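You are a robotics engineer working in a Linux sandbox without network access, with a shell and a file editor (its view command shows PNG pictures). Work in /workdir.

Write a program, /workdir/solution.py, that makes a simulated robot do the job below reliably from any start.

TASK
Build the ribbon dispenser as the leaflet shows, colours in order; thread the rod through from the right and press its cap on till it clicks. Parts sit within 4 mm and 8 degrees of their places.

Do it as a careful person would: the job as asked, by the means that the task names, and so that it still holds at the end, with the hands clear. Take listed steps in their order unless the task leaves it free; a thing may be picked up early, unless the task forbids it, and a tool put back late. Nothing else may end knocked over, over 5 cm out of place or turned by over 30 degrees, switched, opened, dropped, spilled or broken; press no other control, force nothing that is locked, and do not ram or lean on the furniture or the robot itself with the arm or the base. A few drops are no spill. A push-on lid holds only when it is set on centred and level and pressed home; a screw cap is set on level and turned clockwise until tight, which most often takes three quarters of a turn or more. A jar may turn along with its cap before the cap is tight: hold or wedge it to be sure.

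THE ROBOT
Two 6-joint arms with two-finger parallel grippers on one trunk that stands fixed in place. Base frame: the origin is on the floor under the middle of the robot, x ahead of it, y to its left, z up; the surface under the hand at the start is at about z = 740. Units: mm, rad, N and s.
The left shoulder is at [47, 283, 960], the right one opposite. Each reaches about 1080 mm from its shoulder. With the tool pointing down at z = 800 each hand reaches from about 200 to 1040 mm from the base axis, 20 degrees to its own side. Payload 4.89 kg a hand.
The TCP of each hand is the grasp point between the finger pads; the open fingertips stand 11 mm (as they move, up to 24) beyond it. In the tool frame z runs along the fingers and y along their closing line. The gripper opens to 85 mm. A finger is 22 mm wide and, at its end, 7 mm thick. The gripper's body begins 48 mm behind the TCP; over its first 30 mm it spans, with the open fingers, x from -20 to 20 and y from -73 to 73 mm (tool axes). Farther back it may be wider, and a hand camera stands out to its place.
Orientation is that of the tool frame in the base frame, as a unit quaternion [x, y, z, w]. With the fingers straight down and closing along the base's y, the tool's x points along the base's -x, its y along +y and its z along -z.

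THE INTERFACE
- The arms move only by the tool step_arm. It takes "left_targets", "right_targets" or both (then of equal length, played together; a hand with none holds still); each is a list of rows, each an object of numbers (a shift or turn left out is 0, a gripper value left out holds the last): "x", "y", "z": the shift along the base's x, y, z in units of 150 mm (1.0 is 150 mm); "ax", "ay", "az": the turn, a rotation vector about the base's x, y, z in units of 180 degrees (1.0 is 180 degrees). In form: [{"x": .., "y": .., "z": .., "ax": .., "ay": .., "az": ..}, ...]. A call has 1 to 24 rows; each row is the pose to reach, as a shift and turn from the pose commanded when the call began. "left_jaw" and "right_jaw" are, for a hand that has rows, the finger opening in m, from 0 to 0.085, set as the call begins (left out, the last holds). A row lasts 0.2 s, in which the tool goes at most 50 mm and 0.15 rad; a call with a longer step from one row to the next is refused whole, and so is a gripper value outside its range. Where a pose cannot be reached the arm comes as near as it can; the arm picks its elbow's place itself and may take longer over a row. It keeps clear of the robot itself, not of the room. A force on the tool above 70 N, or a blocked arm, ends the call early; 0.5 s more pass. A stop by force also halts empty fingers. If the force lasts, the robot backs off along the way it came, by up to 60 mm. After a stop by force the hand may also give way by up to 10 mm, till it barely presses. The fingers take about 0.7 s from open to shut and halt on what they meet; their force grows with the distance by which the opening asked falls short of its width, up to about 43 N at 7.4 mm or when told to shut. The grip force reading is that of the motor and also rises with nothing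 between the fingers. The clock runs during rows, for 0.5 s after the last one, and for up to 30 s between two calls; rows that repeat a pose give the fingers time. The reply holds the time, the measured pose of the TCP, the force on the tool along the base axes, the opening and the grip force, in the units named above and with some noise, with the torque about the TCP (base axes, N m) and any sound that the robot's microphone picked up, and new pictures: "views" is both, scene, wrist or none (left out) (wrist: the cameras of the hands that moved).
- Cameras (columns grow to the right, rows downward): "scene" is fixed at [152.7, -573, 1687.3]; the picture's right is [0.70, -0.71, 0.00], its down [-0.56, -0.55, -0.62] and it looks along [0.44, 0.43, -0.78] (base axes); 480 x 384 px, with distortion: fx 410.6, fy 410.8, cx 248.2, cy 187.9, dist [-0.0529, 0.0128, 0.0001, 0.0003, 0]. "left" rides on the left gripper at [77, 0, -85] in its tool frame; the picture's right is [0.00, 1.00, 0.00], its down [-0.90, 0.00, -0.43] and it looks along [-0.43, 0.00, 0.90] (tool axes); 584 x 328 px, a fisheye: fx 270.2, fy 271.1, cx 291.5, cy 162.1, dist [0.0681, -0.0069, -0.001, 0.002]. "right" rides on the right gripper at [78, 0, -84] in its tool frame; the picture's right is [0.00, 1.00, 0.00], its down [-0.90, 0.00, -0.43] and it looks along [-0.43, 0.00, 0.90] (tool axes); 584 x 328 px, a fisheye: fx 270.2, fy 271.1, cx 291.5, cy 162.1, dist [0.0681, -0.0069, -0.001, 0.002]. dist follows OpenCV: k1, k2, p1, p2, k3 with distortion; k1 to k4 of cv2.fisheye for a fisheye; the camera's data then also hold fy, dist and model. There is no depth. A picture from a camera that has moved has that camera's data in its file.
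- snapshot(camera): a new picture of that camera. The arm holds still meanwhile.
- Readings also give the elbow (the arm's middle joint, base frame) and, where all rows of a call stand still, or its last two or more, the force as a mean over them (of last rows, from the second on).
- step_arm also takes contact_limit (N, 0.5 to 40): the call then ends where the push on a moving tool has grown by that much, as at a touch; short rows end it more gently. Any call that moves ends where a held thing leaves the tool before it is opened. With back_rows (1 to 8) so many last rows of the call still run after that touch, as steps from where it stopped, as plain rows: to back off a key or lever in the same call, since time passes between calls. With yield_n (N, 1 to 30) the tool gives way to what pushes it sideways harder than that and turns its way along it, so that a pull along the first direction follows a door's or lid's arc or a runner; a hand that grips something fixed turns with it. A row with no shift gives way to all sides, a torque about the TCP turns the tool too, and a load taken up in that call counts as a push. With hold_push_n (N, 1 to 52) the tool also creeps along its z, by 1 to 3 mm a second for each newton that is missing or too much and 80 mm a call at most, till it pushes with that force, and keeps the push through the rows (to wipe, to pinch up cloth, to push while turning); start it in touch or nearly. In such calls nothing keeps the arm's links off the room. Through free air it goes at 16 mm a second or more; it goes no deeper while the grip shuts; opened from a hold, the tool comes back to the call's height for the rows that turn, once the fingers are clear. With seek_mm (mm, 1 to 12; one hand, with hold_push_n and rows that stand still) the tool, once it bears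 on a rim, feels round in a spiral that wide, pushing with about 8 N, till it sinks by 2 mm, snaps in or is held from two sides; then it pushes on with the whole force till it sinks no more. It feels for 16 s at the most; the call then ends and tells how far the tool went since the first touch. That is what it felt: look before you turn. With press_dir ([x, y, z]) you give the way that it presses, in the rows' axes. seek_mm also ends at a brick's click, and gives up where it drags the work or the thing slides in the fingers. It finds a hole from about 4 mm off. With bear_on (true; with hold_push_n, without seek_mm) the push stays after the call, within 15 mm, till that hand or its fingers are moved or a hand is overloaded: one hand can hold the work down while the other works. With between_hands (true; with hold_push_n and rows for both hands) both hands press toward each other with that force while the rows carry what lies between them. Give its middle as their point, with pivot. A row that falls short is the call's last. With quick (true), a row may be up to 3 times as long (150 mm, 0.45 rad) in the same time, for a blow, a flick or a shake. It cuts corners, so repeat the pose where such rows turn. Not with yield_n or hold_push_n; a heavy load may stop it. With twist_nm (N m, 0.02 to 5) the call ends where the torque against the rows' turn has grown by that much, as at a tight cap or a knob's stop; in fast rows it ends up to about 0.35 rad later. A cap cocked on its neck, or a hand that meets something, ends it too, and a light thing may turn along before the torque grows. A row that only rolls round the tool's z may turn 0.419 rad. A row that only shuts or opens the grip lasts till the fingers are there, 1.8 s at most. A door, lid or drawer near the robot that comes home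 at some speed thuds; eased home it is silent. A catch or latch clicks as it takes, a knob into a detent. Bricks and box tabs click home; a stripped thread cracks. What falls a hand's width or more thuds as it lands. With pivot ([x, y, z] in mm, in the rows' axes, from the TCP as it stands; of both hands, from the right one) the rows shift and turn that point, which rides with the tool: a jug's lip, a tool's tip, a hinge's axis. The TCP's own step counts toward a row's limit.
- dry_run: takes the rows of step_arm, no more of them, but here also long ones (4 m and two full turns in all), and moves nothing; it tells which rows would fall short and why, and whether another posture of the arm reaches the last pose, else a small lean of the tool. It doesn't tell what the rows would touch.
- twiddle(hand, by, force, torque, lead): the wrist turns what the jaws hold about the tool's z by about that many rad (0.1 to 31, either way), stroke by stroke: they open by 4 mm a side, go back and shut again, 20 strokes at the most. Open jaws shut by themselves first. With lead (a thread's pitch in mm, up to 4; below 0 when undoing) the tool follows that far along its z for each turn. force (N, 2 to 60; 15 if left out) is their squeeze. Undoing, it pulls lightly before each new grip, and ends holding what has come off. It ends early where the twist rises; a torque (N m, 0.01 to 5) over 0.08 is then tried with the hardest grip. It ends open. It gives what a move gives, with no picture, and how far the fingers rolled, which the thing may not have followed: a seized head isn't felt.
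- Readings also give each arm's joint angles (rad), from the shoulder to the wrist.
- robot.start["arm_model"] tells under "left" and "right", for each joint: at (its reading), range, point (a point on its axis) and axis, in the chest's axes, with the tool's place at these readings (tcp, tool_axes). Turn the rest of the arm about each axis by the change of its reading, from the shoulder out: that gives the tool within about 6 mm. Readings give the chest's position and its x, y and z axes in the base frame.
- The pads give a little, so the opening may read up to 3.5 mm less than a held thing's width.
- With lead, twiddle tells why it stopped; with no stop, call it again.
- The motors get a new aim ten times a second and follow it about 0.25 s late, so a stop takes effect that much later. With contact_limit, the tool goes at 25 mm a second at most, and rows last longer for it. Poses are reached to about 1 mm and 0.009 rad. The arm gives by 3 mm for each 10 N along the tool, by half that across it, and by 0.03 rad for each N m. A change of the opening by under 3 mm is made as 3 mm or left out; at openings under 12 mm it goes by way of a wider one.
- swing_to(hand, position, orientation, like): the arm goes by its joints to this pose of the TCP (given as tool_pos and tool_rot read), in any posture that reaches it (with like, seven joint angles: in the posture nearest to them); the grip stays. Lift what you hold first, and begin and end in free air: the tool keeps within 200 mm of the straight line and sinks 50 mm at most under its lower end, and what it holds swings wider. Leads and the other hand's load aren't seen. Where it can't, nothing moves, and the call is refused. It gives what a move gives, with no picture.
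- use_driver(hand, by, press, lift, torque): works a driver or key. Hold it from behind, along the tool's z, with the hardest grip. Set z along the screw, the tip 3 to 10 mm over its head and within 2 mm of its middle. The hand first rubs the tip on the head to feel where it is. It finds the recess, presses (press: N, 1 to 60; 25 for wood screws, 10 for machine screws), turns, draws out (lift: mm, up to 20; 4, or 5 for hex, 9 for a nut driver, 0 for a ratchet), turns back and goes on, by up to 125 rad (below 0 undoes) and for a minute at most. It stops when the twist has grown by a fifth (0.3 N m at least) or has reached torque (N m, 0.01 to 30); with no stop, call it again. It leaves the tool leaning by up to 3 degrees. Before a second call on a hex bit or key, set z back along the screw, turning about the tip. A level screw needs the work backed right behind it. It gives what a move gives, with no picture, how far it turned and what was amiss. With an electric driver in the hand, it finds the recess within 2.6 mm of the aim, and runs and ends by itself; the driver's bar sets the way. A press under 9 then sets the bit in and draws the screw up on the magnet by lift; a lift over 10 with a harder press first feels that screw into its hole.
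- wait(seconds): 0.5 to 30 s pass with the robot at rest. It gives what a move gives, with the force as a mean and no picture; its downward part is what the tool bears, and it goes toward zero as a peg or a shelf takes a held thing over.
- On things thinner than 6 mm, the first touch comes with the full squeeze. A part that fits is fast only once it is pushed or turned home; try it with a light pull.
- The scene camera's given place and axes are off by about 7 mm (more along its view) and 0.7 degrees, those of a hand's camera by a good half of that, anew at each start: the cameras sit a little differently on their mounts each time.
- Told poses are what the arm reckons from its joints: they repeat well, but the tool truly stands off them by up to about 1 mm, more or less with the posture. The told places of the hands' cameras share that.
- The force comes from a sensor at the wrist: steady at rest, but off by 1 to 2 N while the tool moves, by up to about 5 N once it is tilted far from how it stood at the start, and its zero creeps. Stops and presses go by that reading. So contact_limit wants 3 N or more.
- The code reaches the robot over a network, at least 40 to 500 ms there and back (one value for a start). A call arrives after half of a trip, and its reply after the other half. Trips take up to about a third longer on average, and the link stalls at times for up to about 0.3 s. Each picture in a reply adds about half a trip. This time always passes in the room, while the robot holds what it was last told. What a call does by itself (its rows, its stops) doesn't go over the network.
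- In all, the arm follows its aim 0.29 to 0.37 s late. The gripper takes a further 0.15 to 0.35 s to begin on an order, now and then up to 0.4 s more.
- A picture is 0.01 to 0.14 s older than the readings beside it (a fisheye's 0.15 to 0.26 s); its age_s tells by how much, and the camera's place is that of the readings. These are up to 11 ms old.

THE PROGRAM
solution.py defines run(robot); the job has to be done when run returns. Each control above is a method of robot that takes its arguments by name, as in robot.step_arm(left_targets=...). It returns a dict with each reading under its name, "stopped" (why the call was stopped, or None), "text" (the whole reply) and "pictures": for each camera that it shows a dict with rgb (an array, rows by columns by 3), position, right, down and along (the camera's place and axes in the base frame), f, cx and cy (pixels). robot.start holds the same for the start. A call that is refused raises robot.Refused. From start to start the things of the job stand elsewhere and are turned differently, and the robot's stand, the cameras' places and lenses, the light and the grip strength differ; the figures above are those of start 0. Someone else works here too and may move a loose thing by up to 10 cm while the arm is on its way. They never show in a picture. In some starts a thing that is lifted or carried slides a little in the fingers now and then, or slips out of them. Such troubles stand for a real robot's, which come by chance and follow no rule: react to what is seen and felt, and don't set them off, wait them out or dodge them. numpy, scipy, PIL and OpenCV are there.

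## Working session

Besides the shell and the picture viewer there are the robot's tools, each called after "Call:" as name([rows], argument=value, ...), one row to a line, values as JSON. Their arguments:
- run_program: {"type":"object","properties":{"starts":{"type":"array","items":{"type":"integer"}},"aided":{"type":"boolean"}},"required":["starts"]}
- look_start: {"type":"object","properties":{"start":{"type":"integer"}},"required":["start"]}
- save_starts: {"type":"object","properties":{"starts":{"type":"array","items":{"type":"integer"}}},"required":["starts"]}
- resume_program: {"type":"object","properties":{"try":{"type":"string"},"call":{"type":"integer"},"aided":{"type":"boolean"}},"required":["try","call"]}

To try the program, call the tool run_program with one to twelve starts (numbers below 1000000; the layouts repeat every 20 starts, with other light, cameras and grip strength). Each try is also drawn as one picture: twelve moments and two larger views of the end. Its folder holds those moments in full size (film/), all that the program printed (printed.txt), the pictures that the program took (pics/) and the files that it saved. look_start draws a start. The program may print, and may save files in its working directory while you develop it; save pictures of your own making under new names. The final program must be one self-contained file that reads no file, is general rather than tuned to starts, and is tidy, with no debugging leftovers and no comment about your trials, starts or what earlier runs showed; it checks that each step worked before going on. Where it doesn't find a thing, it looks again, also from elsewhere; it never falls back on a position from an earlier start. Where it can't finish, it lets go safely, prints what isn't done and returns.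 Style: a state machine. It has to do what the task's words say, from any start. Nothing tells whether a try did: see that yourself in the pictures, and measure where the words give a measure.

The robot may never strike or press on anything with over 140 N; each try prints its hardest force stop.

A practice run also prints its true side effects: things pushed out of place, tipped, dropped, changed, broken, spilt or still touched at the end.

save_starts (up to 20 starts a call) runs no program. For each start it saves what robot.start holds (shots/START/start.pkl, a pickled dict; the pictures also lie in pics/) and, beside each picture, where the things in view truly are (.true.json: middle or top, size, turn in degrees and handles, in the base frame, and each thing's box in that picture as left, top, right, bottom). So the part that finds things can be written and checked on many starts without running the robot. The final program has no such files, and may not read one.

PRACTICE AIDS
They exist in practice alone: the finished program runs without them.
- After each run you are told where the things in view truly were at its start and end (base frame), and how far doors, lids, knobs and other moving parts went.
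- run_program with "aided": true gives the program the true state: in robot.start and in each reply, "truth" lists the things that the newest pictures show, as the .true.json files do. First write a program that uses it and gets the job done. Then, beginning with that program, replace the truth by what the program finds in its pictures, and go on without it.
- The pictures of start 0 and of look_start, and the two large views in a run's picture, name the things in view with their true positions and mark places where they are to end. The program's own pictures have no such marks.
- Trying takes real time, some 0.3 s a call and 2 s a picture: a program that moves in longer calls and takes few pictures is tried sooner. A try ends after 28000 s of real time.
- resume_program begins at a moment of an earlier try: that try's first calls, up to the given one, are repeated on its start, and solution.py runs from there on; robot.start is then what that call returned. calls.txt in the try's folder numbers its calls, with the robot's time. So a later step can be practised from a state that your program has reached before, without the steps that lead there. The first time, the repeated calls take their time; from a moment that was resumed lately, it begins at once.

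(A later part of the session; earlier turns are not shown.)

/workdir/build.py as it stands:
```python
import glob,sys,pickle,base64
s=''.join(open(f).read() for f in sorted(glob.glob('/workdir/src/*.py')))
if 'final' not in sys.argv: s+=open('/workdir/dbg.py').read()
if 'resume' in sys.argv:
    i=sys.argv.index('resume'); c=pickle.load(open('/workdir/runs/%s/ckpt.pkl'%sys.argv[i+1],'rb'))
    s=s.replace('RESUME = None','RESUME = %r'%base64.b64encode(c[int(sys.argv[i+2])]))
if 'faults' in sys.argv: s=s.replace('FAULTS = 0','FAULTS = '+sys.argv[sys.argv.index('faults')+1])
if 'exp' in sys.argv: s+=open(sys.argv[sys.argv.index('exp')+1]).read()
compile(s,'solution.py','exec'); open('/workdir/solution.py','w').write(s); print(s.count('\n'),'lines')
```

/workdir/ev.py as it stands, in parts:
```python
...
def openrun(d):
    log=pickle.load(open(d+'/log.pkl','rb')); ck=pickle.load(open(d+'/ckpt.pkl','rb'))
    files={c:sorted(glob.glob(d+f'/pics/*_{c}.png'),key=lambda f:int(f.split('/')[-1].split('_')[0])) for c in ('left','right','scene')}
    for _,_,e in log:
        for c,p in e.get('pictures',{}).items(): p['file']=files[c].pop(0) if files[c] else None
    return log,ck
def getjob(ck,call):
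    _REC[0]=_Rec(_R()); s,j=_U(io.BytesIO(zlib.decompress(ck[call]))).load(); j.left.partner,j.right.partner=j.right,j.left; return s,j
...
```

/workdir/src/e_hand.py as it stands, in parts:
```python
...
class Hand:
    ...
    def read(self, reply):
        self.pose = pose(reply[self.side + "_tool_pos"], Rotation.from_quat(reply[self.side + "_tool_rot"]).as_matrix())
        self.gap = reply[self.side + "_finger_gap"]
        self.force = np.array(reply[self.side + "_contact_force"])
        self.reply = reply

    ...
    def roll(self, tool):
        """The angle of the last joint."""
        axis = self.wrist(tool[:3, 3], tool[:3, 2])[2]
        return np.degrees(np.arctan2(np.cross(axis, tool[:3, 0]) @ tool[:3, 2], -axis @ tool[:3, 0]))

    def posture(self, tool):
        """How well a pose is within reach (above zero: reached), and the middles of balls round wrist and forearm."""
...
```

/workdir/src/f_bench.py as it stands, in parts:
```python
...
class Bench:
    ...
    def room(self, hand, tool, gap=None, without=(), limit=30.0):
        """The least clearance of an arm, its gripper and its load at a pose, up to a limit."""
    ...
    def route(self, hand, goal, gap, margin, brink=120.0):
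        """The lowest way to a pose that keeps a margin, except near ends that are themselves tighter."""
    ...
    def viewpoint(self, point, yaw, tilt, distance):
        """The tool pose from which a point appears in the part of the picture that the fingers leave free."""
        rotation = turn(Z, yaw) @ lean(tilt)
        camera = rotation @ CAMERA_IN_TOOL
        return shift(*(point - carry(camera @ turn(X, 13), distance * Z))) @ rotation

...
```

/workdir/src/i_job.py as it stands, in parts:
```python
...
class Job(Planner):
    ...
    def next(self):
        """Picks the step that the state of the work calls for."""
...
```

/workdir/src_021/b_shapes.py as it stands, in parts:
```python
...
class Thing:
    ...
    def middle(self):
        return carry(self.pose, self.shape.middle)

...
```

```bash
cd /workdir && cat src/i_*.py; cat ev.py; cat dbg.py
```

```text
# ====================================================================== the state machine

State = Enum("State", "SURVEY NEXT SEARCH LOCATE PUSH TAKE LIFT MOVE_BASE SET_DOWN CARRY LINE_UP LOWER THREAD "
                      "PRESS RELEASE VERIFY FREE_ROD INSPECT RECOVER GIVE_UP DONE")


class Job(Planner):
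    """Each state is the method of that name, and returns the state that follows."""

    PATIENCE = 16  # grasps and setbacks, for one part

    def __init__(self, robot):
        super().__init__(robot)
        self.refusal = robot.Refused
        self.parts, self.part, self.views = [], None, []
        self.hand = None  # the one that works on the part
        self.spot = None  # where the part is to be set down, if not in its seat
        self.trouble, self.attempts = None, 0

    def work(self, state=State.SURVEY):
        while state is not State.DONE:
            if self.attempts > self.PATIENCE and state is State.NEXT:
                state = State.GIVE_UP
            try:
                state = getattr(self, state.name.lower())()
            except (Setback, self.refusal) as trouble:
                print(f"{state.name}: {trouble}")
                self.trouble, state = trouble, State.RECOVER

    # ---- finding

    def survey(self):
        self.map_table((660, 600, 720)[self.attempts % 3])
        return State.NEXT

    def next(self):
        """Picks the step that the state of the work calls for."""
        part = next((part for part in self.parts if not part.done), None)
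        if part is not self.part:
            self.part, self.attempts = part, 0
        if self.lost:
            return State.SEARCH
        if self.cap.done and self.right.load is self.rod:
            return State.FREE_ROD
        if part is None:
            return State.INSPECT
        if part.parent is self.base:
            return State.VERIFY
        if not isinstance(part.parent, Hand):
            return State.LOCATE
        if part is self.base:
            return State.MOVE_BASE
        return State.CARRY if self.spot is None else State.SET_DOWN

    def search(self):
        """Looks for a lost thing where it was last known, and then all over the table.

        If that is in vain, the next search begins with what came nearest to being it, and asks for less.
        """
        thing, hints = self.lost[0], []
        last = self.ground(thing.middle)
        places = [np.array([x, y, TABLE_Z]) for x in (540, 790) for y in (-440, -170, 100, 370)]
        for centre in [last] + sorted(places, key=lambda place: np.linalg.norm(place - last)):
            try:
                self.find_part(thing, centre, 290, 160)
            except (Lost, NoWay) as miss:
                hints += getattr(miss, "hints", [])
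            else:
                self.lost.remove(thing)
                return State.NEXT
        self.attempts += 5
        if hints:
            thing.put(max(hints, key=thing.likeness).pose)
            thing.leeway = 0.12
        raise Setback(f"the {thing.name} is nowhere on the table")

    def locate(self):
        """Measures where the part lies. For the base, also decides where it is to stand."""
        part = self.part
        in_its_stand = part in self.plates and part.parent is not None
        self.views = [] if in_its_stand else self.find_part(part, part.middle)
        if part.parent is self.base:
            return State.VERIFY
        if part is self.cap:
            self.tell_cap_ends(self.views)
        if part is self.base:
            part.seat = self.choose_site()
            if part.seat is None:
                part.done = True
                return State.NEXT
        return State.TAKE

    # ---- taking

    def push(self):
        """Pushes a part that no hold can reach into the open."""
        part = self.part
        hand, line = self.plan_push(part)
        self.travel(hand, above(line[0]), 0)
        self.make_way(hand, line[::5], margin=8)
        if hand.feel(line[0], 4, 3) < 2:
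            hand.feel(line[-1], 4, 3)
            hand.slide(line[0], 6)
        hand.rise(55)
        self.lose(part)
        return State.NEXT

    def take(self):
        """Looks once more from above, sinks round the part and checks by the opening that it is held."""
        part = self.part
        self.attempts += 1
        part.leeway = 0.0
        grasp, self.spot = self.plan(part, part.seat if part is self.base else self.base.pose @ part.seat)
        if grasp is None:
            return State.PUSH
        self.hand, part.hold = hand, hold = grasp.hand, grasp.hold
        self.travel(hand, above(grasp.tool(part.pose)), hold.opening)
        view = self.look(hand)
        if part in self.plates and part.parent:
            self.track(part.parent, [view])
        fit = self.fit(part, self.views + [view], part.pose, part.freedom)
        latest = Fit([view], part.shape, fit.pose, part.freedom / 3, fit.blockers).refine()
        if latest.score < part.good_fit - 0.06 - 0.04 * self.attempts and latest.count > 15:
            raise Lost(part)
        part.put(fit.pose, part.parent)
        tool = grasp.tool(part.pose)
        self.make_way(hand, [tool], margin=8)
        hand.slide(above(tool))
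        if hand.feel(tool, 6, 4) > 4:
            raise Lost(part)
        hand.unloaded = hand.force
        hand.grip(0)
        if not max(hold.width - 5, 1.5) < hand.gap < hold.width + 2.5:
            hand.grip(hold.opening)
            raise Lost(part)
        part.parent, part.place, hand.load = hand, inverse(hold.tool), part
        if part is self.rod and max(apart(hand.aim, self.seat_tool(part, self.short_of_seat(part)))) < 6:
            return State.THREAD
        return State.MOVE_BASE if part is self.base else State.LIFT

    def lift(self):
        """Draws a part up. Where it jams in a slot and takes its stand along, it is eased loose first."""
        hand = self.hand
        low = hand.aim
        for _ in range(4):
            if hand.feel(shift(z=14) @ low, 3.5, 2.5) < 2 and hand.force[2] - hand.unloaded[2] > -2:
                hand.rise(30)
                return State.NEXT
            hand.slide(low, 4)
            hand.wiggle()
        self.let_go(self.part, None)
        raise Lost(self.part)

    def let_go(self, part, parent):
        hand = part.parent
        part.attach(parent)
        hand.load = None
        hand.grip(part.hold.width + 12)
        hand.slide(above(hand.aim, 60), 15)

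    def put_down(self, part, where):
        """Lowers a part that hangs over a place till it touches, and lets go."""
        hand = part.parent
        hand.feel(shift(z=-4) @ where @ inverse(part.place), 9 if part is self.base else 4, 2.0)
        self.let_go(part, None)
        part.put(where)
        part.freedom = part.loose(where)

    def move_base(self):
        """Carries the base low over the table to its site."""
        base, hand = self.base, self.base.hand
        start, goal = hand.aim, base.seat @ inverse(base.place)
        for height in (6, 22, 40, 60, 85):
            poses = hand.sweep(shift(z=height) @ start, shift(z=height) @ goal, 20)
            if all(self.room(hand, way, limit=6) > 4.5 for way in poses):
                break
        hand.rise(height, 5)
        hand.go([way for a, b in zip([hand.aim] + poses, poses) for way in straight(a, b, 12, 4.5)])
        self.put_down(base, base.seat)
        return State.LOCATE

    def set_down(self):
        """Lays an awkwardly held part on a clear spot, to be taken anew."""
        self.travel(self.hand, shift(z=25) @ self.spot @ inverse(self.part.place))
        self.put_down(self.part, self.spot)
        return State.LOCATE

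    # ---- putting in

    def carry(self):
        """Brings a part before its seat. A roll goes flat most of the way, as it would roll off if it fell upright."""
        part = self.part
        if part in self.rolls and part.pose[2, 2] > 0.7:
            with suppress(NoWay):
                for tool in self.turning_poses(part):
                    self.travel(self.hand, tool)
        self.travel(self.hand, self.seat_tool(part, part.show))
        return State.LINE_UP

    def line_up(self):
        """Measures how the part sits in the fingers and brings it in line with its seat."""
        part, hand = self.part, self.hand
        self.watch(part)
        self.make_way(hand, straight(hand.aim, self.seat_tool(part), 30), margin=12)
        hand.slide(self.seat_tool(part, part.show))
        if hand.feel(self.seat_tool(part, part.depth + 9), 5, 4) > 4:
            self.back_out(part, "touches too early")
        return {self.rod: State.THREAD, self.cap: State.PRESS}.get(part, State.LOWER)

    def short_of_seat(self, part):
        return (self.base.pose[:3, :3] @ part.way_out) @ (part.parent.pose - self.seat_tool(part))[:3, 3]

    def back_out(self, part, why):
        self.hand.feel(self.seat_tool(part, max(part.depth, self.short_of_seat(part)) + 9), 8, 3)
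        self.hand.slide(self.seat_tool(part, part.show))
        raise Setback(f"the {part.name} {why}")

    def lower(self):
        """Lowers a part into its seat by feel."""
        part, hand = self.part, self.hand
        across, along = self.base.pose[:3, :2].T
        for size in (1.0, 1.6, 2.3, None):
            hand.feel(self.seat_tool(part, -3), 4, 2.5 if part in self.rolls else 1.2)
            if self.short_of_seat(part) < 3:
                return State.RELEASE
            if size is None or part in self.rolls or self.short_of_seat(part) > part.depth + 3:
                self.back_out(part, "does not go in")
            hand.rub(size * across, min(size, 1.2) * along)

    def thread(self):
        """Feeds the rod in more gently than the base would slide. Where it catches, it tries beside that line."""
        part, hand = self.part, self.hand
        for y, z in ((0, 0), (0, 1.7), (0, -1.7), (1.7, 0), (-1.7, 0)):
            beside = shift(*self.base.pose[:3, :3] @ [0, y, z])
            if y or z:
                hand.feel(beside @ self.seat_tool(part, self.short_of_seat(part) + 6), 8, 2)
            if hand.feel(beside @ self.seat_tool(part), 3.5, 2) < 3:
                self.track(self.base, [self.look(hand), self.look(hand.partner)])
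                if self.short_of_seat(part) < 3:
                    part.done = True
                    return State.NEXT
        self.back_out(part, "does not go through")

    def press(self):
        """Presses the cap on the rod, whose head the other hand still holds."""
        part, hand = self.part, self.hand
        if self.right.load and self.short_of_seat(self.rod) > 1.5:
            self.right.feel(self.seat_tool(self.rod), 3.5, 2)
        clicked = False
        for _ in range(3):
            hand.feel(self.seat_tool(part, -25), 11, 1.2)
            clicked = "snap" in str(hand.reply.get("heard"))
            if clicked or self.short_of_seat(part) > 5:
                break
        if not clicked:
            hand.slide(self.seat_tool(part, max(0, self.short_of_seat(part))), 2)
            if hand.feel(self.seat_tool(part, part.depth + 9), 6, 1.2) < 6:
                self.back_out(part, "neither clicks nor holds")
        hand.slide(self.seat_tool(part, -1), 2)
        part.done = True
        return State.RELEASE

    def release(self):
        self.let_go(self.part, self.base)
        return State.NEXT

    def verify(self):
        """Checks in pictures that the part that was let go sits in its seat."""
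        part = self.part
        part.place = part.seat
        if not self.seated(part, self.track(self.base, [self.look(self.left), self.look(self.right)])) \
                and not self.seated(part, self.look_round_base()):
            raise Lost(part)
        part.done = True
        return State.NEXT

    def free_rod(self):
        """Lets go of the rod's head, in the middle of the play that the cap leaves it."""
        self.right.feel(self.seat_tool(self.rod, 1.5), 4, 1)
        self.let_go(self.rod, self.base)
        return State.NEXT

    # ---- ending

    def inspect(self):
        """Looks the whole dispenser over and takes the hands away."""
        self.park(self.right)
        views = self.look_round_base()
        in_sight = [part for part in self.parts[1:] if part.shape is not DIVIDER]
        doubtful = [part.name for part in in_sight if not self.seated(part, views)]
        self.park(self.left)
        print("Not seen in place: " + ", ".join(doubtful) if doubtful else "The dispenser is built.")
        return State.DONE

    def recover(self):
        """Takes stock after a setback: what is lost, and what the hands still hold."""
        self.attempts += 1
        if self.attempts > 2 * self.PATIENCE:
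            return State.GIVE_UP
        if self.front is None:
            return State.SURVEY
        if isinstance(self.trouble, Lost):
            self.lose(self.trouble.thing)
        for hand in (self.left, self.right):
            hand.send([hand.aim] * 5)
            if hand.load and hand.gap < 1.5:
                self.lose(hand.load)
                hand.load.done, hand.load = False, None
            if not hand.load and hand.pose[2, 3] < TABLE_Z + 110:
                hand.slide(above(hand.aim), 12)
        return State.NEXT

    def give_up(self):
        """Says what is left, empties the hands and takes them away."""
        undone = [part.name for part in self.parts if not part.done]
        print("Not done:", ", ".join(undone or ["the last check" if self.parts else "anything"]))
        for hand in (self.left, self.right):
            with suppress(Setback, self.refusal):
                if hand.load:
                    self.lay_aside(hand.load)
                self.park(hand)
        return State.DONE

    def lay_aside(self, part):
        """Lets go of a part: in its seat, else on a clear spot, else on whatever is under it."""
        hand = part.parent
        if not part.done:
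            for spot in self.spots(part):
                with suppress(NoWay):
                    where = part.shape.standing(pose(rotation=part.pose[:3, :3]), spot + 30 * Z)
                    self.travel(hand, where @ inverse(part.place))
                    break
            hand.feel(shift(z=TABLE_Z - 4 - part.shape.bottom(part.pose)) @ hand.aim, 4, 3)
        self.let_go(part, None)


def run(robot):
    Job(robot).work()
"""events(pattern, STATE) -> (run, call, job, views, truths) from checkpoints, with the current solution.py's code."""
import pickle,glob,io,zlib,re,numpy as np,cv2
from tools import sheet
ns={'__name__':'sol'}; exec(compile(open('/workdir/solution.py').read(),'solution.py','exec'),ns)
ns['Fit'].solve=ns['_solve']
globals().update({k:v for k,v in ns.items() if not k.startswith('__')}); __all__=None; del __all__
np.set_printoptions(precision=2,suppress=True,linewidth=200)
class _R:
    Refused=Exception; start={}
def runs(pat): return sorted(glob.glob(f'/workdir/runs/{pat}*'),key=lambda d:(d.split('_')[0],int(re.findall(r'\d+',d)[-1])))
def openrun(d):
    log=pickle.load(open(d+'/log.pkl','rb')); ck=pickle.load(open(d+'/ckpt.pkl','rb'))
    files={c:sorted(glob.glob(d+f'/pics/*_{c}.png'),key=lambda f:int(f.split('/')[-1].split('_')[0])) for c in ('left','right','scene')}
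    for _,_,e in log:
        for c,p in e.get('pictures',{}).items(): p['file']=files[c].pop(0) if files[c] else None
    return log,ck
def getjob(ck,call):
    _REC[0]=_Rec(_R()); s,j=_U(io.BytesIO(zlib.decompress(ck[call]))).load(); j.left.partner,j.right.partner=j.right,j.left; return s,j
def getview(job,e):
    (side,p),=e['pictures'].items(); h=getattr(job,side); o='left' if side=='right' else 'right'
    v=View(dict(p,rgb=cv2.imread(p['file'])[...,::-1]),h.camera,e[side+'_finger_gap']); v.side=side; v.truth=e.get('truth')
    v.blockers=[(gripper_shape(round(e[o+'_finger_gap'])),pose(e[o+'_tool_pos'],Rotation.from_quat(e[o+'_tool_rot']).as_matrix()))]
    for hh in (job.left,job.right): hh.read(e)
    return v
def events(pat,state,name=''):
    for d in runs(pat):
        try: log,ck=openrun(d)
        except FileNotFoundError: continue
        marks=[(int(m[1]),m[2],m[3]) for m in re.finditer(r'^#(\d+) (\w+) (.*)$',open(d+'/printed.txt').read(),re.M)]
        for (c,st,nm),(c2,_,_) in zip(marks,marks[1:]+[(len(log)-1,0,0)]):
            if st==state and re.search(name,nm):
                _,job=getjob(ck,c)
                if job.part is None or job.part.name!=nm: job.part=next(p for p in job.parts if not p.done)
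                yield d.split('/')[-1],c,job,[getview(job,log[i][2]) for i in range(c+1,c2+1) if log[i][2].get('pictures')]
def draw(v,items,sc=2,crop=None,blockers=(),at=None):
    im=cv2.resize(v.rgb.clip(0,255).astype(np.uint8),None,fx=sc,fy=sc,interpolation=cv2.INTER_CUBIC); U=[]
    for k,(sh,T) in enumerate(items):
        e=Edges(v,sh,T,list(blockers)+[it for j,it in enumerate(items) if j!=k],2)
        if not e.count: continue
        o,r=e.nearest(2)
        for u,oo,rr in zip(e.pixels,o,r):
            c=tuple(int(a) for a in np.round((u+.5)*sc-.5)); col=(0,255,255) if rr>.4 and abs(oo)<.8 else (255,0,255)
            cv2.rectangle(im,c,(c[0]+(sc>2),c[1]+(sc>2)),col,-1)
        if k==0: U=e.pixels
    if at is not None: U=v.project(np.array([at]))
    if crop is not None:
        m=((U.min(0)+U.max(0))/2*sc).astype(int) if len(U) else np.array(im.shape[1::-1])//2; w,h=crop
        x0=int(np.clip(m[0]-w//2,0,im.shape[1]-w)); y0=int(np.clip(m[1]-h//2,0,im.shape[0]-h)); im=im[y0:y0+h,x0:x0+w]
    return np.ascontiguousarray(im)
def label(im,s): cv2.putText(im,s,(3,14),0,.5,(0,0,255),1); return im


# ---------------- development wrapper (not part of the final program)
import pickle as _pickle, time as _time, traceback as _tb
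_NAMES = {id(BOARD): 'divider board', id(BASE): 'dispenser base', id(END_PLATE): 'end plate', id(DIVIDER): 'plywood divider', id(ROLL): 'taped ribbon roll',
          id(ROD): 'headed rod', id(CAP): 'rod cap', id(GUIDE): 'ribbon guide'}
class _Rec:
    def __init__(s, r):
        s.r = r; s.start = r.start; s.Refused = r.Refused; s.log = []; s.n = 0; s.truth = []; s.keep('start', {}, r.start)
    def keep(s, name, kw, d):
        e = dict(d); e['pictures'] = {k: dict(p, rgb=None) for k, p in (d.get('pictures') or {}).items()}
        s.log.append((name, kw, e))
        if d.get('pictures'): s.truth = d.get('truth') or []
        snd = [l for l in d.get('text', '').split('\n') if 'sound' in l.lower() or 'heard' in l.lower() or 'microphone' in l.lower()]
        if d.get('stopped') and 'as much as was asked' not in d['stopped'] or snd: print('   #%d' % s.n, str(d.get('stopped'))[:150], snd)
    def __getattr__(s, name):
        def call(**kw):
            s.n += 1
            try: d = getattr(s.r, name)(**kw)
            except s.Refused as e:
                s.log.append((name, kw, {'refused': str(e)})); raise
            s.keep(name, kw, d); return d
        return call
_REC = [None]; FITS = []
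_solve = Fit.solve
def _logged(self):
    g = self.pose; _solve(self); rec = _REC[0]; name = _NAMES.get(id(self.shape))
    if name:
        m = carry(self.pose, self.shape.middle); ts = [t for t in rec.truth if t['name'] == name]; s = ''
        if ts:
            t = min(ts, key=lambda t: np.linalg.norm(m - t['centre']))
            s = 'err %s tilt %s' % (np.round(m - t['centre'], 1).tolist(), t['tilt'])
            if name in ('divider board', 'dispenser base', 'ribbon guide', 'end plate', 'plywood divider'): s += ' dyaw %.1f' % ((yaw_of(self.pose) - t['yaw'] + 90) % 180 - 90)
        d = untwist(inverse(g) @ self.pose)
        print('     f%d #%d %s v%d sc %.2f n%d d%s r%s %s' % (len(FITS), rec.n, name.split()[-1], len(self.views), self.score, self.count, d[:3].round(1).tolist(), np.degrees(d[3:]).round(1).tolist(), s))
    FITS.append(self if getattr(rec.r, 'offline', False) is True else None)
    return self
Fit.solve = _logged
import io as _io, base64 as _b64, zlib as _zlib
_SHAPES = {k: v for k, v in globals().items() if isinstance(v, Shape) or k == 'EYE'}
class _P(_pickle.Pickler):
    def persistent_id(s, o):
        if isinstance(o, _Rec): return 'robot'
        if isinstance(o, type) and o is _REC[0].Refused: return 'refused'
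        if isinstance(o, type) and globals().get(o.__name__) is o and o.__module__ == Job.__module__: return 'g:' + o.__name__
        if type(o) is type(unit): return next(('r:' + k for k, v in RIBBONS.items() if v is o), None) or ('g:' + o.__name__ if globals().get(o.__name__) is o else None)
        if isinstance(o, View) or isinstance(o, Exception) or isinstance(o, dict) and 'pictures' in o: return 'none'
        if isinstance(o, State): return 's:' + o.name
        return next(('g:' + k for k, v in _SHAPES.items() if v is o), None)
class _U(_pickle.Unpickler):
    def persistent_load(s, k):
        return _REC[0] if k == 'robot' else _REC[0].Refused if k == 'refused' else None if k == 'none' else State[k[2:]] if k[0] == 's' else RIBBONS[k[2:]] if k[0] == 'r' else globals()[k[2:]]
CKPT = {}; JOB = [None]; _STATE = [None]
def _wrap(state):
    name = state.name.lower(); inner = getattr(Job, name)
    def outer(self):
        JOB[0] = self; rec = _REC[0]; _STATE[0] = name
        if name not in ('next',): print('#%d %s %s' % (rec.n, state.name, self.part.name if self.part else ''))
        if name not in ('survey', 'recover'):
            b = _io.BytesIO(); _P(b).dump((state, self)); CKPT.setdefault(rec.n, _zlib.compress(b.getvalue()))
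        return inner(self)
    setattr(Job, name, outer)
for _s in State:
    if _s is not State.DONE: _wrap(_s)
FAULTS = 0; FIRST = [1, 1, 1, 7, 7, 12]
def _trace(name):
    inner = getattr(Hand, name)
    def outer(self, *a, **k):
        r = inner(self, *a, **k); job = JOB[0]
        if job and job.part and self.load is job.part and job.part is not job.base and _STATE[0] in ('lower', 'thread', 'press'):
            print('     %s short %.1f F %s %s' % (name, job.short_of_seat(job.part), (job.base.pose[:3, :3].T @ (self.force - self.unloaded)).round(1), self.reply.get('heard') or ''))
        return r
    setattr(Hand, name, outer)
_trace('feel'); _trace('rub')
_go = Hand.go; _HIT = {}; _RNG = []
def _faulty(self, poses, jaw=None):
    job = JOB[0]
    if FAULTS and self.load is job.part and self.load and _STATE[0] in ('lift', 'carry', 'line_up'):
        if not _RNG: _RNG.append(np.random.default_rng(int(abs(job.boards[0].middle[0]) * 100000))); _RNG.append(_RNG[0].choice(FIRST))
        r = _RNG[0]; load = self.load; i = job.parts.index(load)
        if i not in _HIT:
            hit = i >= _RNG[1] and r.random() < FAULTS * (2 if i > 11 else 1)
            _HIT[i] = int(r.integers(0, 26 if i < 7 else 48 if i < 12 else (10, 24, 16)[i - 12])) if hit else 10 ** 6
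        k = _HIT[i]; _HIT[i] -= len(poses)
        if 0 <= k < len(poses):
            if k: _go(self, poses[:k])
            at = load.middle.round(); self.load = None; self.send((poses[k:k + 3] + [poses[-1]] * 3)[:3], load.hold.width + 20); self.load = load; self.grip(0)
            print('FAULT: dropped', load.name, _STATE[0], 'row', k, 'of', len(poses), 'at', at, 'base', carry(inverse(job.base.pose), at).round(), 'up', load.pose[2, :3].round(1))
            if self.gap > 1.5: return _go(self, poses[min(k + 2, len(poses) - 1):], None)
            raise Setback('injected slip')
    return _go(self, poses, jaw)
Hand.go = _faulty
_plan = Planner.plan
def _planned(self, part, seat):
    g, spot = _plan(self, part, seat)
    if g is None: print('     plan: none, up', part.pose[2, :3].round(2), part.middle.round()); return g, spot
    k = [h is g.hold for h in part.holds].index(True)
    if k > (part is self.rod) or spot is not None: print('     plan: hold', k, g.hand.side, 'merit %.0f' % g.merit, 'up', part.pose[2, :3].round(2), 'spot', None if spot is None else spot[:3, 3].round())
    return g, spot
Planner.plan = _planned
RESUME = None
def run(robot):
    rec = _REC[0] = _Rec(robot); t0 = _time.time(); c0 = _time.process_time()
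    try:
        if RESUME:
            state, job = _U(_io.BytesIO(_zlib.decompress(_b64.b64decode(RESUME)))).load(); job.views = []; job.attempts = 0
            for h in (job.left, job.right): h.read(robot.start)
            globals().get('experiment', lambda job: job.work(state))(job)
        else: Job(rec).work()
    except Exception: print(_tb.format_exc()[-900:])
    print('END calls', rec.n, 'real %.0f cpu %.0f' % (_time.time() - t0, _time.process_time() - c0), 'clock', [e['clock'] for _, _, e in rec.log if 'clock' in e][-1])
    if getattr(robot, 'offline', False) is not True: print(' ' * 2450 + '.'); _pickle.dump(rec.log, open('log.pkl', 'wb')); _pickle.dump(CKPT, open('ckpt.pkl', 'wb'))
```

```bash
cd /workdir && ls runs | tail -20; grep -v '^     f' runs/026_start55/printed.txt | cut -c1-200 | head -120
```

```text
021_start45
021_start46
021_start51
021_start52
022_start40
023_start37
024_start37
025_start47
025_start48
025_start49
025_start50
025_start53
025_start54
025_start55
025_start56
025_start57
025_start58
025_start59
025_start60
026_start55
#0 SEARCH divider
SEARCH: the divider is nowhere on the table
#54 RECOVER divider
#56 SEARCH divider
#62 LOCATE divider
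#68 TAKE divider
     plan: hold 83 left merit -12 up [0.81 0.01 0.59] spot [553. 385. 742.]
#73 LIFT divider
#75 SET_DOWN divider
#79 LOCATE divider
#85 TAKE divider
     plan: hold 72 left merit -12 up [ 1. -0.  0.] spot None
#91 LIFT divider
#93 CARRY divider
#94 LINE_UP divider
#99 LOWER divider
#100 RELEASE divider
#102 VERIFY divider
#104 LOCATE divider
#104 TAKE divider
#109 LIFT divider
#111 CARRY divider
#112 LINE_UP divider
#117 LOWER divider
     rub short 7.3 F [ 0.2 -0.5 -0.4] 
#120 RELEASE divider
#122 VERIFY divider
#124 LOCATE divider
#124 TAKE divider
#129 LIFT divider
#131 CARRY divider
#132 LINE_UP divider
#137 LOWER divider
     rub short 7.2 F [-0.3 -0.2 -0.8] 
#140 RELEASE divider
#142 VERIFY divider
#144 LOCATE divider
#144 TAKE divider
#149 LIFT divider
#151 CARRY divider
#153 LINE_UP divider
#158 LOWER divider
#159 RELEASE divider
#161 VERIFY divider
#163 LOCATE white roll
LOCATE: too few places for the right camera
#163 RECOVER white roll
#165 LOCATE white roll
LOCATE: too few places for the right camera
#165 RECOVER white roll
#167 LOCATE white roll
LOCATE: too few places for the right camera
#167 RECOVER white roll
#169 LOCATE white roll
LOCATE: too few places for the right camera
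#169 RECOVER white roll
#171 LOCATE white roll
LOCATE: too few places for the right camera
#171 RECOVER white roll
#173 LOCATE white roll
LOCATE: too few places for the right camera
#173 RECOVER white roll
#175 LOCATE white roll
LOCATE: too few places for the right camera
#175 RECOVER white roll
#177 LOCATE white roll
LOCATE: too few places for the right camera
#177 RECOVER white roll
#179 LOCATE white roll
LOCATE: too few places for the right camera
#179 RECOVER white roll
#181 LOCATE white roll
LOCATE: too few places for the right camera
#181 RECOVER white roll
#183 LOCATE white roll
LOCATE: too few places for the right camera
#183 RECOVER white roll
#185 LOCATE white roll
LOCATE: too few places for the right camera
#185 RECOVER white roll
#187 LOCATE white roll
LOCATE: too few places for the right camera
#187 RECOVER white roll
#189 LOCATE white roll
LOCATE: too few places for the right camera
#189 RECOVER white roll
#191 LOCATE white roll
LOCATE: too few places for the right camera
#191 RECOVER white roll
#193 LOCATE white roll
LOCATE: too few places for the right camera
#193 RECOVER white roll
#195 LOCATE white roll
LOCATE: too few places for the right camera
#195 RECOVER white roll
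#197 GIVE_UP white roll
Not done: white roll, green roll, red roll, yellow roll, purple roll, rod, cap, guide
END calls 199 real 804 cpu 329 clock 972.6
                                                                                                                                                                                                        
```

```bash
cd /workdir && python build.py && cat > t52.py <<'EOF'
from ev import *
import time
log,ck=openrun('/workdir/runs/026_start55')
s,job=getjob(ck,163)
for h in (job.left,job.right): h.read(log[163][2])
print(s, job.part.name)
for h in (job.left,job.right):
    print(h.side,h.aim[:3,3],h.aim[:3,2],h.aim[:3,0],'roll',h.roll(h.aim),'ease',h.posture(h.aim)[0],'room',job.room(h,h.aim),'parked',h.parked,'idle',h.idle,'gap',h.gap, 'load',h.load)
part=next(p for p in job.parts if not p.done); print(part.name,part.middle)
hand=job.right
for yaw,tilt in ((-45, -8), (0, 22), (45, -8)):
    tool=job.viewpoint(part.middle,yaw,tilt,220)
    print(yaw,tilt,tool[:3,3],hand.posture(tool)[0],job.room(hand,tool,85), job.route(hand,tool,85,14) is not None)
for t in job.things: print(t.name,t.middle.round(), t in job.lost)
EOF
python t52.py
```

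```text
2335 lines
State.NEXT divider
left [ 605.53 -144.15  868.7 ] [ 0. -0. -1.] [-1.  0. -0.] roll 36.41590194363338 ease 119.18133878107733 room 21.24215287391931 parked False idle True gap 16.1 load None
right [ 605.31 -198.77  918.74] [ 0.    0.71 -0.71] [-0.   -0.71 -0.71] roll 101.12812763969204 ease 91.73004340516077 room 21.2045132928328 parked False idle True gap 85.2 load None
white roll [658.  168.  766.5]
-45 -8 [665.59 160.41 900.04] 58.52365381335369 -93.09083167116151 False
0 22 [734.07 168.   876.78] -70.24864621543747 -87.28660776094466 False
45 -8 [665.59 175.59 900.04] 83.08823631733162 -94.27383251664952 False
leaflet [ 951. -100.  874.] False
end plate [ 606. -178.  784.] False
end plate [606. -14. 784.] False
divider [606. -48. 781.] False
divider [606. -80. 781.] False
divider [ 606. -112.  781.] False
divider [ 606. -144.  781.] False
rod [ 509. -375.  768.] False
white roll [658. 168. 766.] False
green roll [ 598. -332.  766.] False
red roll [ 730. -392.  766.] False
yellow roll [ 578. -420.  766.] False
purple roll [ 728. -254.  760.] False
base [598. -96. 758.] False
guide [625.  68. 753.] False
cap [578. 180. 764.] False
divider board [623. 225. 747.] False
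ribbon board [ 611. -377.  747.] False
cradles [ 509. -373.  762.] False
```

```bash
cd /workdir && cat src/d_*.py
```

```text
# ====================================================================== finding things by colour, seen from above

NEUTRAL = (-0.16, -0.28)


def around(point, reach):
    return point[0] - reach, point[0] + reach, point[1] - reach, point[1] + reach


def hue_distance(tones, hue):
    return np.hypot(tones[..., 1] - hue[0], tones[..., 2] - hue[1])


def neutral(tones):
    return ramp(hue_distance(tones, NEUTRAL), 0.19, 0.11)


def gray(tones):
    return neutral(tones) * ramp(tones[..., 0], -0.9, -0.6)


def white(tones):
    return neutral(tones) * ramp(tones[..., 0], -0.08, 0.17)


def wood(tones):
    return ramp(hue_distance(tones, (0.01, 0.02)), 0.17, 0.10) * ramp(tones[..., 0], -0.9, -0.6)


def plywood(tones):
    """In a strong light it burns out to white."""
    return np.maximum(wood(tones), 0.6 * neutral(tones) * ramp(tones[..., 0], -0.05, 0.03))


def beech(tones):
    warmth = 0.08 * tones[..., 1] + 0.12 * tones[..., 2]
    return ramp(warmth, 0.005, 0.016) * ramp(hue_distance(tones, (0.08, 0.12)), 0.4, 0.25)


def dark(tones):
    return ramp(tones[..., 0], -0.1, -0.7)


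def groove(tones):
    shade = np.ascontiguousarray(tones[..., 0] - 0.5 * tones[..., 2])
    return ramp(cv2.morphologyEx(shade, cv2.MORPH_BLACKHAT, np.ones((7, 7), np.uint8)), 0.05, 0.3)


def walnut(tones):
    return ramp(tones[..., 1] - 0.5 * tones[..., 2], 0.0, 0.08) * ramp(tones[..., 0], -0.15, -0.45) \
        * ramp(tones[..., 1], 0.6, 0.45)


def cherry(tones):
    return ramp(tones[..., 1], 0.25, 0.45) * ramp(tones[..., 2], 0.0, -0.12)


RIBBONS = {
    "white": lambda tones: neutral(tones) * ramp(tones[..., 0], -0.45, -0.15),
    "green": lambda tones: ramp(tones[..., 1], -0.28, -0.42) * ramp(tones[..., 0], -0.3, -0.6),
    "red": lambda tones: ramp(tones[..., 1], 0.35, 0.55),
    "yellow": lambda tones: ramp(tones[..., 2], 0.3, 0.55) * ramp(tones[..., 1], 0.35, 0.2),
    "purple": lambda tones: ramp(tones[..., 2], -0.45, -0.65),
}


def patch(half_x, half_y, x=0.0, y=0.0):
    return lambda u, v: (abs(u - x) <= half_x) & (abs(v - y) <= half_y)


def ring(inner, outer):
    return lambda u, v: (np.hypot(u, v) >= inner) & (np.hypot(u, v) <= outer)


def less(area, hole):
    return lambda u, v: area(u, v) & ~hole(u, v)


def slots(u, v):
    return np.any([patch(3.5, 21, x, SLOT_Y)(u, v) for x in (-END_X, END_X) + DIVIDER_XS], axis=0)


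class Stencil:
    """How a thing looks from above: areas with the tones that they should, or should not, have."""

    def __init__(self, radius, cell, heights, parts):
        self.radius, self.cell, self.heights, self.parts = radius, cell, heights, parts


BOARD_STENCIL = Stencil(195, 5, [14], [(1, gray, less(patch(115, 130), patch(85, 100))),
                                       (-1, gray, less(patch(135, 150), patch(118, 133)))])
LEAFLET_STENCIL = Stencil(250, 5, [4], [(1, wood, patch(205, 10, y=-14)), (-1, wood, patch(205, 12, y=14)),
                                        (1, neutral, patch(205, 7, y=9)),
                                        (-0.3, neutral, less(patch(240, 8, y=8), patch(215, 30)))])
BASE_STENCIL = Stencil(140, 2.5, [BASE_TOP], [(0.5, beech, less(patch(104, 54), patch(88, 34))),
                                              (-0.5, beech, less(patch(119, 69), patch(107, 57))),
                                              (1, groove, slots), (-1, groove, less(patch(100, 21, y=SLOT_Y), slots))])
GUIDE_STENCIL = Stencil(120, 2.5, [12, 26], [(1, walnut, patch(97, 7)),
                                             (-0.7, dark, less(patch(112, 26), patch(104, 17)))])
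CAP_STENCILS = [Stencil(30, 2, [top + 17], [(1, cherry, ring(0, 9)), (-1, cherry, ring(22, 29))])
                for top in (0, BOARD_TOP)]
ROLL_STENCILS = {colour: Stencil(46, 2, [25, 32, 39], [(0.6, tone, ring(22.5, 26.5)), (0.6, white, ring(8, 17)),
                                                        (-0.3, white, ring(0, 4)), (-0.5, white, ring(37, 45))])
                 for colour, tone in RIBBONS.items()}


class Overhead:
    """Pictures laid onto a level plane, leaving out what known things cover."""

    def __init__(self, views, area, height, cell, covers=()):
        self.xs, self.ys = np.arange(area[0], area[1], cell), np.arange(area[2], area[3], cell)
        self.x, self.y = np.meshgrid(self.xs, self.ys)
        points = np.dstack([self.x, self.y, np.full(self.x.shape, TABLE_Z + height)])
        self.tones, self.weights = [], []
        for view in views:
            free = view.free.copy()
            for shape, where in covers:
                for solid in shape.solids:
                    local = carry(inverse(view.pose) @ where, solid.skin)
                    local = local[local[:, 2] > 0.2 * np.linalg.norm(local, axis=1)]
                    if len(local) > 2:
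                        cv2.fillConvexPoly(free, cv2.convexHull(view.pixels(local).astype(np.int32)), 0)
            pixels = view.project(points)
            steepness = unit(view.pose[:3, 3] - points)[..., 2]
            self.tones.append(view.sample(view.tones, pixels))
            self.weights.append(view.sample(free, pixels) * np.clip(steepness, 0, 1) ** 4)
        self.total = np.sum(self.weights, axis=0)
        self.seen = (self.total > 0.02).astype(np.float32)

    def layer(self, tone):
        summed = sum(tone(tones) * weights for tones, weights in zip(self.tones, self.weights))
        return (self.seen * summed / np.maximum(self.total, 1e-6)).astype(np.float32)


def find(views, stencil, area, yaws=(0,), covers=()):
    """The best place for a stencil in an area (x0, x1, y0, y1): its score, and a pose at the height that fits."""
    rim = stencil.radius
    reach = np.arange(-(rim // stencil.cell), rim // stencil.cell + 1) * stencil.cell
    x, y = np.meshgrid(reach, reach)
    best = (-np.inf, None)
    for height in stencil.heights:
        plan = Overhead(views, np.add(area, [-rim, rim, -rim, rim]), height, stencil.cell, covers)
        inside = (plan.x >= area[0]) & (plan.x <= area[1]) & (plan.y >= area[2]) & (plan.y <= area[3])
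        size = [fft.next_fast_len(length, real=True) for length in plan.x.shape]
        layers = {tone: fft.rfft2(plan.layer(tone), size) for _, tone, _ in stencil.parts}
        for yaw in yaws:
            cos, sin = np.cos(np.radians(yaw)), np.sin(np.radians(yaw))
            spectrum = 0
            for weight, tone, region in stencil.parts:
                kernel = region(x * cos + y * sin, y * cos - x * sin).astype(np.float32)
                spectrum = spectrum + layers[tone] * fft.rfft2(kernel * (weight / kernel.sum()), size).conj()
            score = np.roll(fft.irfft2(spectrum, size), len(reach) // 2, (0, 1))[:len(plan.ys), :len(plan.xs)]
            score[~inside] = -9
            at = np.unravel_index(score.argmax(), score.shape)
            if score[at] > best[0]:
                best = (float(score[at]), flat(plan.x[at], plan.y[at], TABLE_Z + height, yaw))
    return best


def front_edge(views, covers):
    """The table's near edge, as the slope and offset of x over y."""
    plan = Overhead(views, (300, 720, -450, 350), 0, 4, covers)
    change = np.cumsum((3 * plan.layer(wood) - 1) * plan.seen, axis=1)
    edge = plan.xs[change.argmin(1)]
    slope = np.median((edge[100:] - edge[:100]) / (plan.ys[100:] - plan.ys[:100]))
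    return slope, np.median(edge - slope * plan.ys)


# ====================================================================== finding things by their edges, however they lie

class EdgeField:
    """For some pictures, how clearly an edge of each direction runs through each point over a patch of the table."""

    CELL, LAYER, DIRECTIONS, LIFTS = 2.5, 5.0, 8, 8

    def __init__(self, views, centre, reach, shape, covers):
        self.views, self.shape = views, shape
        self.centre = np.r_[centre[:2], TABLE_Z]
        self.rim = int(shape.radius / self.CELL) + 2
        self.span = 2 * int(reach / self.CELL)
        area = around(centre, (self.rim + self.span // 2) * self.CELL)
        heights = np.arange(self.LIFTS + min(2 * shape.radius, 70) // self.LAYER + 1) * self.LAYER
        plans = (Overhead(views, area, height, self.CELL / 2, covers) for height in heights)
        layers = [[self.oriented(*seen) for seen in zip(plan.tones, plan.weights)] for plan in plans]
        self.field = np.ascontiguousarray(np.transpose(layers, (1, 2, 0, 3, 4)))

    def oriented(self, tones, weights):
        """Edges by the direction across them. An even grain does not count."""
        down, right = np.gradient(tones * np.float32([1, 2, 2]), axis=(0, 1))
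        doubled = np.dstack([(right ** 2 - down ** 2).sum(2), 2 * (right * down).sum(2)])
        doubled *= ((weights > 0.04) / (np.linalg.norm(doubled, axis=2) + 0.025 ** 2))[..., None]
        doubled = (cv2.GaussianBlur(doubled, (0, 0), 1.2) - cv2.GaussianBlur(doubled, (0, 0), 7))[::2, ::2]
        angles = 2 * np.pi * np.arange(self.DIRECTIONS) / self.DIRECTIONS
        return np.int16([100 * doubled @ [np.cos(angle), np.sin(angle)] for angle in angles])

    def best_place(self, rotation):
        """The score and pose of the place where the shape, so turned, lies best on the edges."""
        where = self.shape.standing(rotation, self.centre)
        total, count = np.zeros((self.LIFTS, self.span, self.span), np.int16), 0
        for view, field in zip(self.views, self.field):
            eye = view.pose[:3, 3]
            chosen = self.shape.shown(carry(inverse(where), eye))
            chosen = chosen[::1 + len(chosen) // 60]
            points, tangents = carry(where, self.shape.points[chosen]), self.shape.tangents[chosen] @ rotation[:3, :3].T
            sight = eye - points
            along = tangents - sight * tangents[:, 2:] / sight[:, 2:]
            directions = np.rint(np.arctan2(along[:, 0], -along[:, 1]) / np.pi * self.DIRECTIONS).astype(int)
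            cells = np.rint((points - self.centre) / [self.CELL, self.CELL, self.LAYER]).astype(int)
            for direction, (x, y, z) in zip(directions % self.DIRECTIONS, cells + [self.rim, self.rim, 0]):
                total += field[direction, z:z + self.LIFTS, y:y + self.span, x:x + self.span]
            count += len(chosen)
        z, y, x = np.unravel_index(total.argmax(), total.shape)
        found = shift((x - self.span // 2) * self.CELL, (y - self.span // 2) * self.CELL, z * self.LAYER) @ where
        return total[z, y, x] / (count + 20), found

    def poses(self, rotations):
        """The best place for each of some rotations, the likeliest first."""
        return [where for _, where in sorted(map(self.best_place, rotations), key=lambda place: -place[0])]
```

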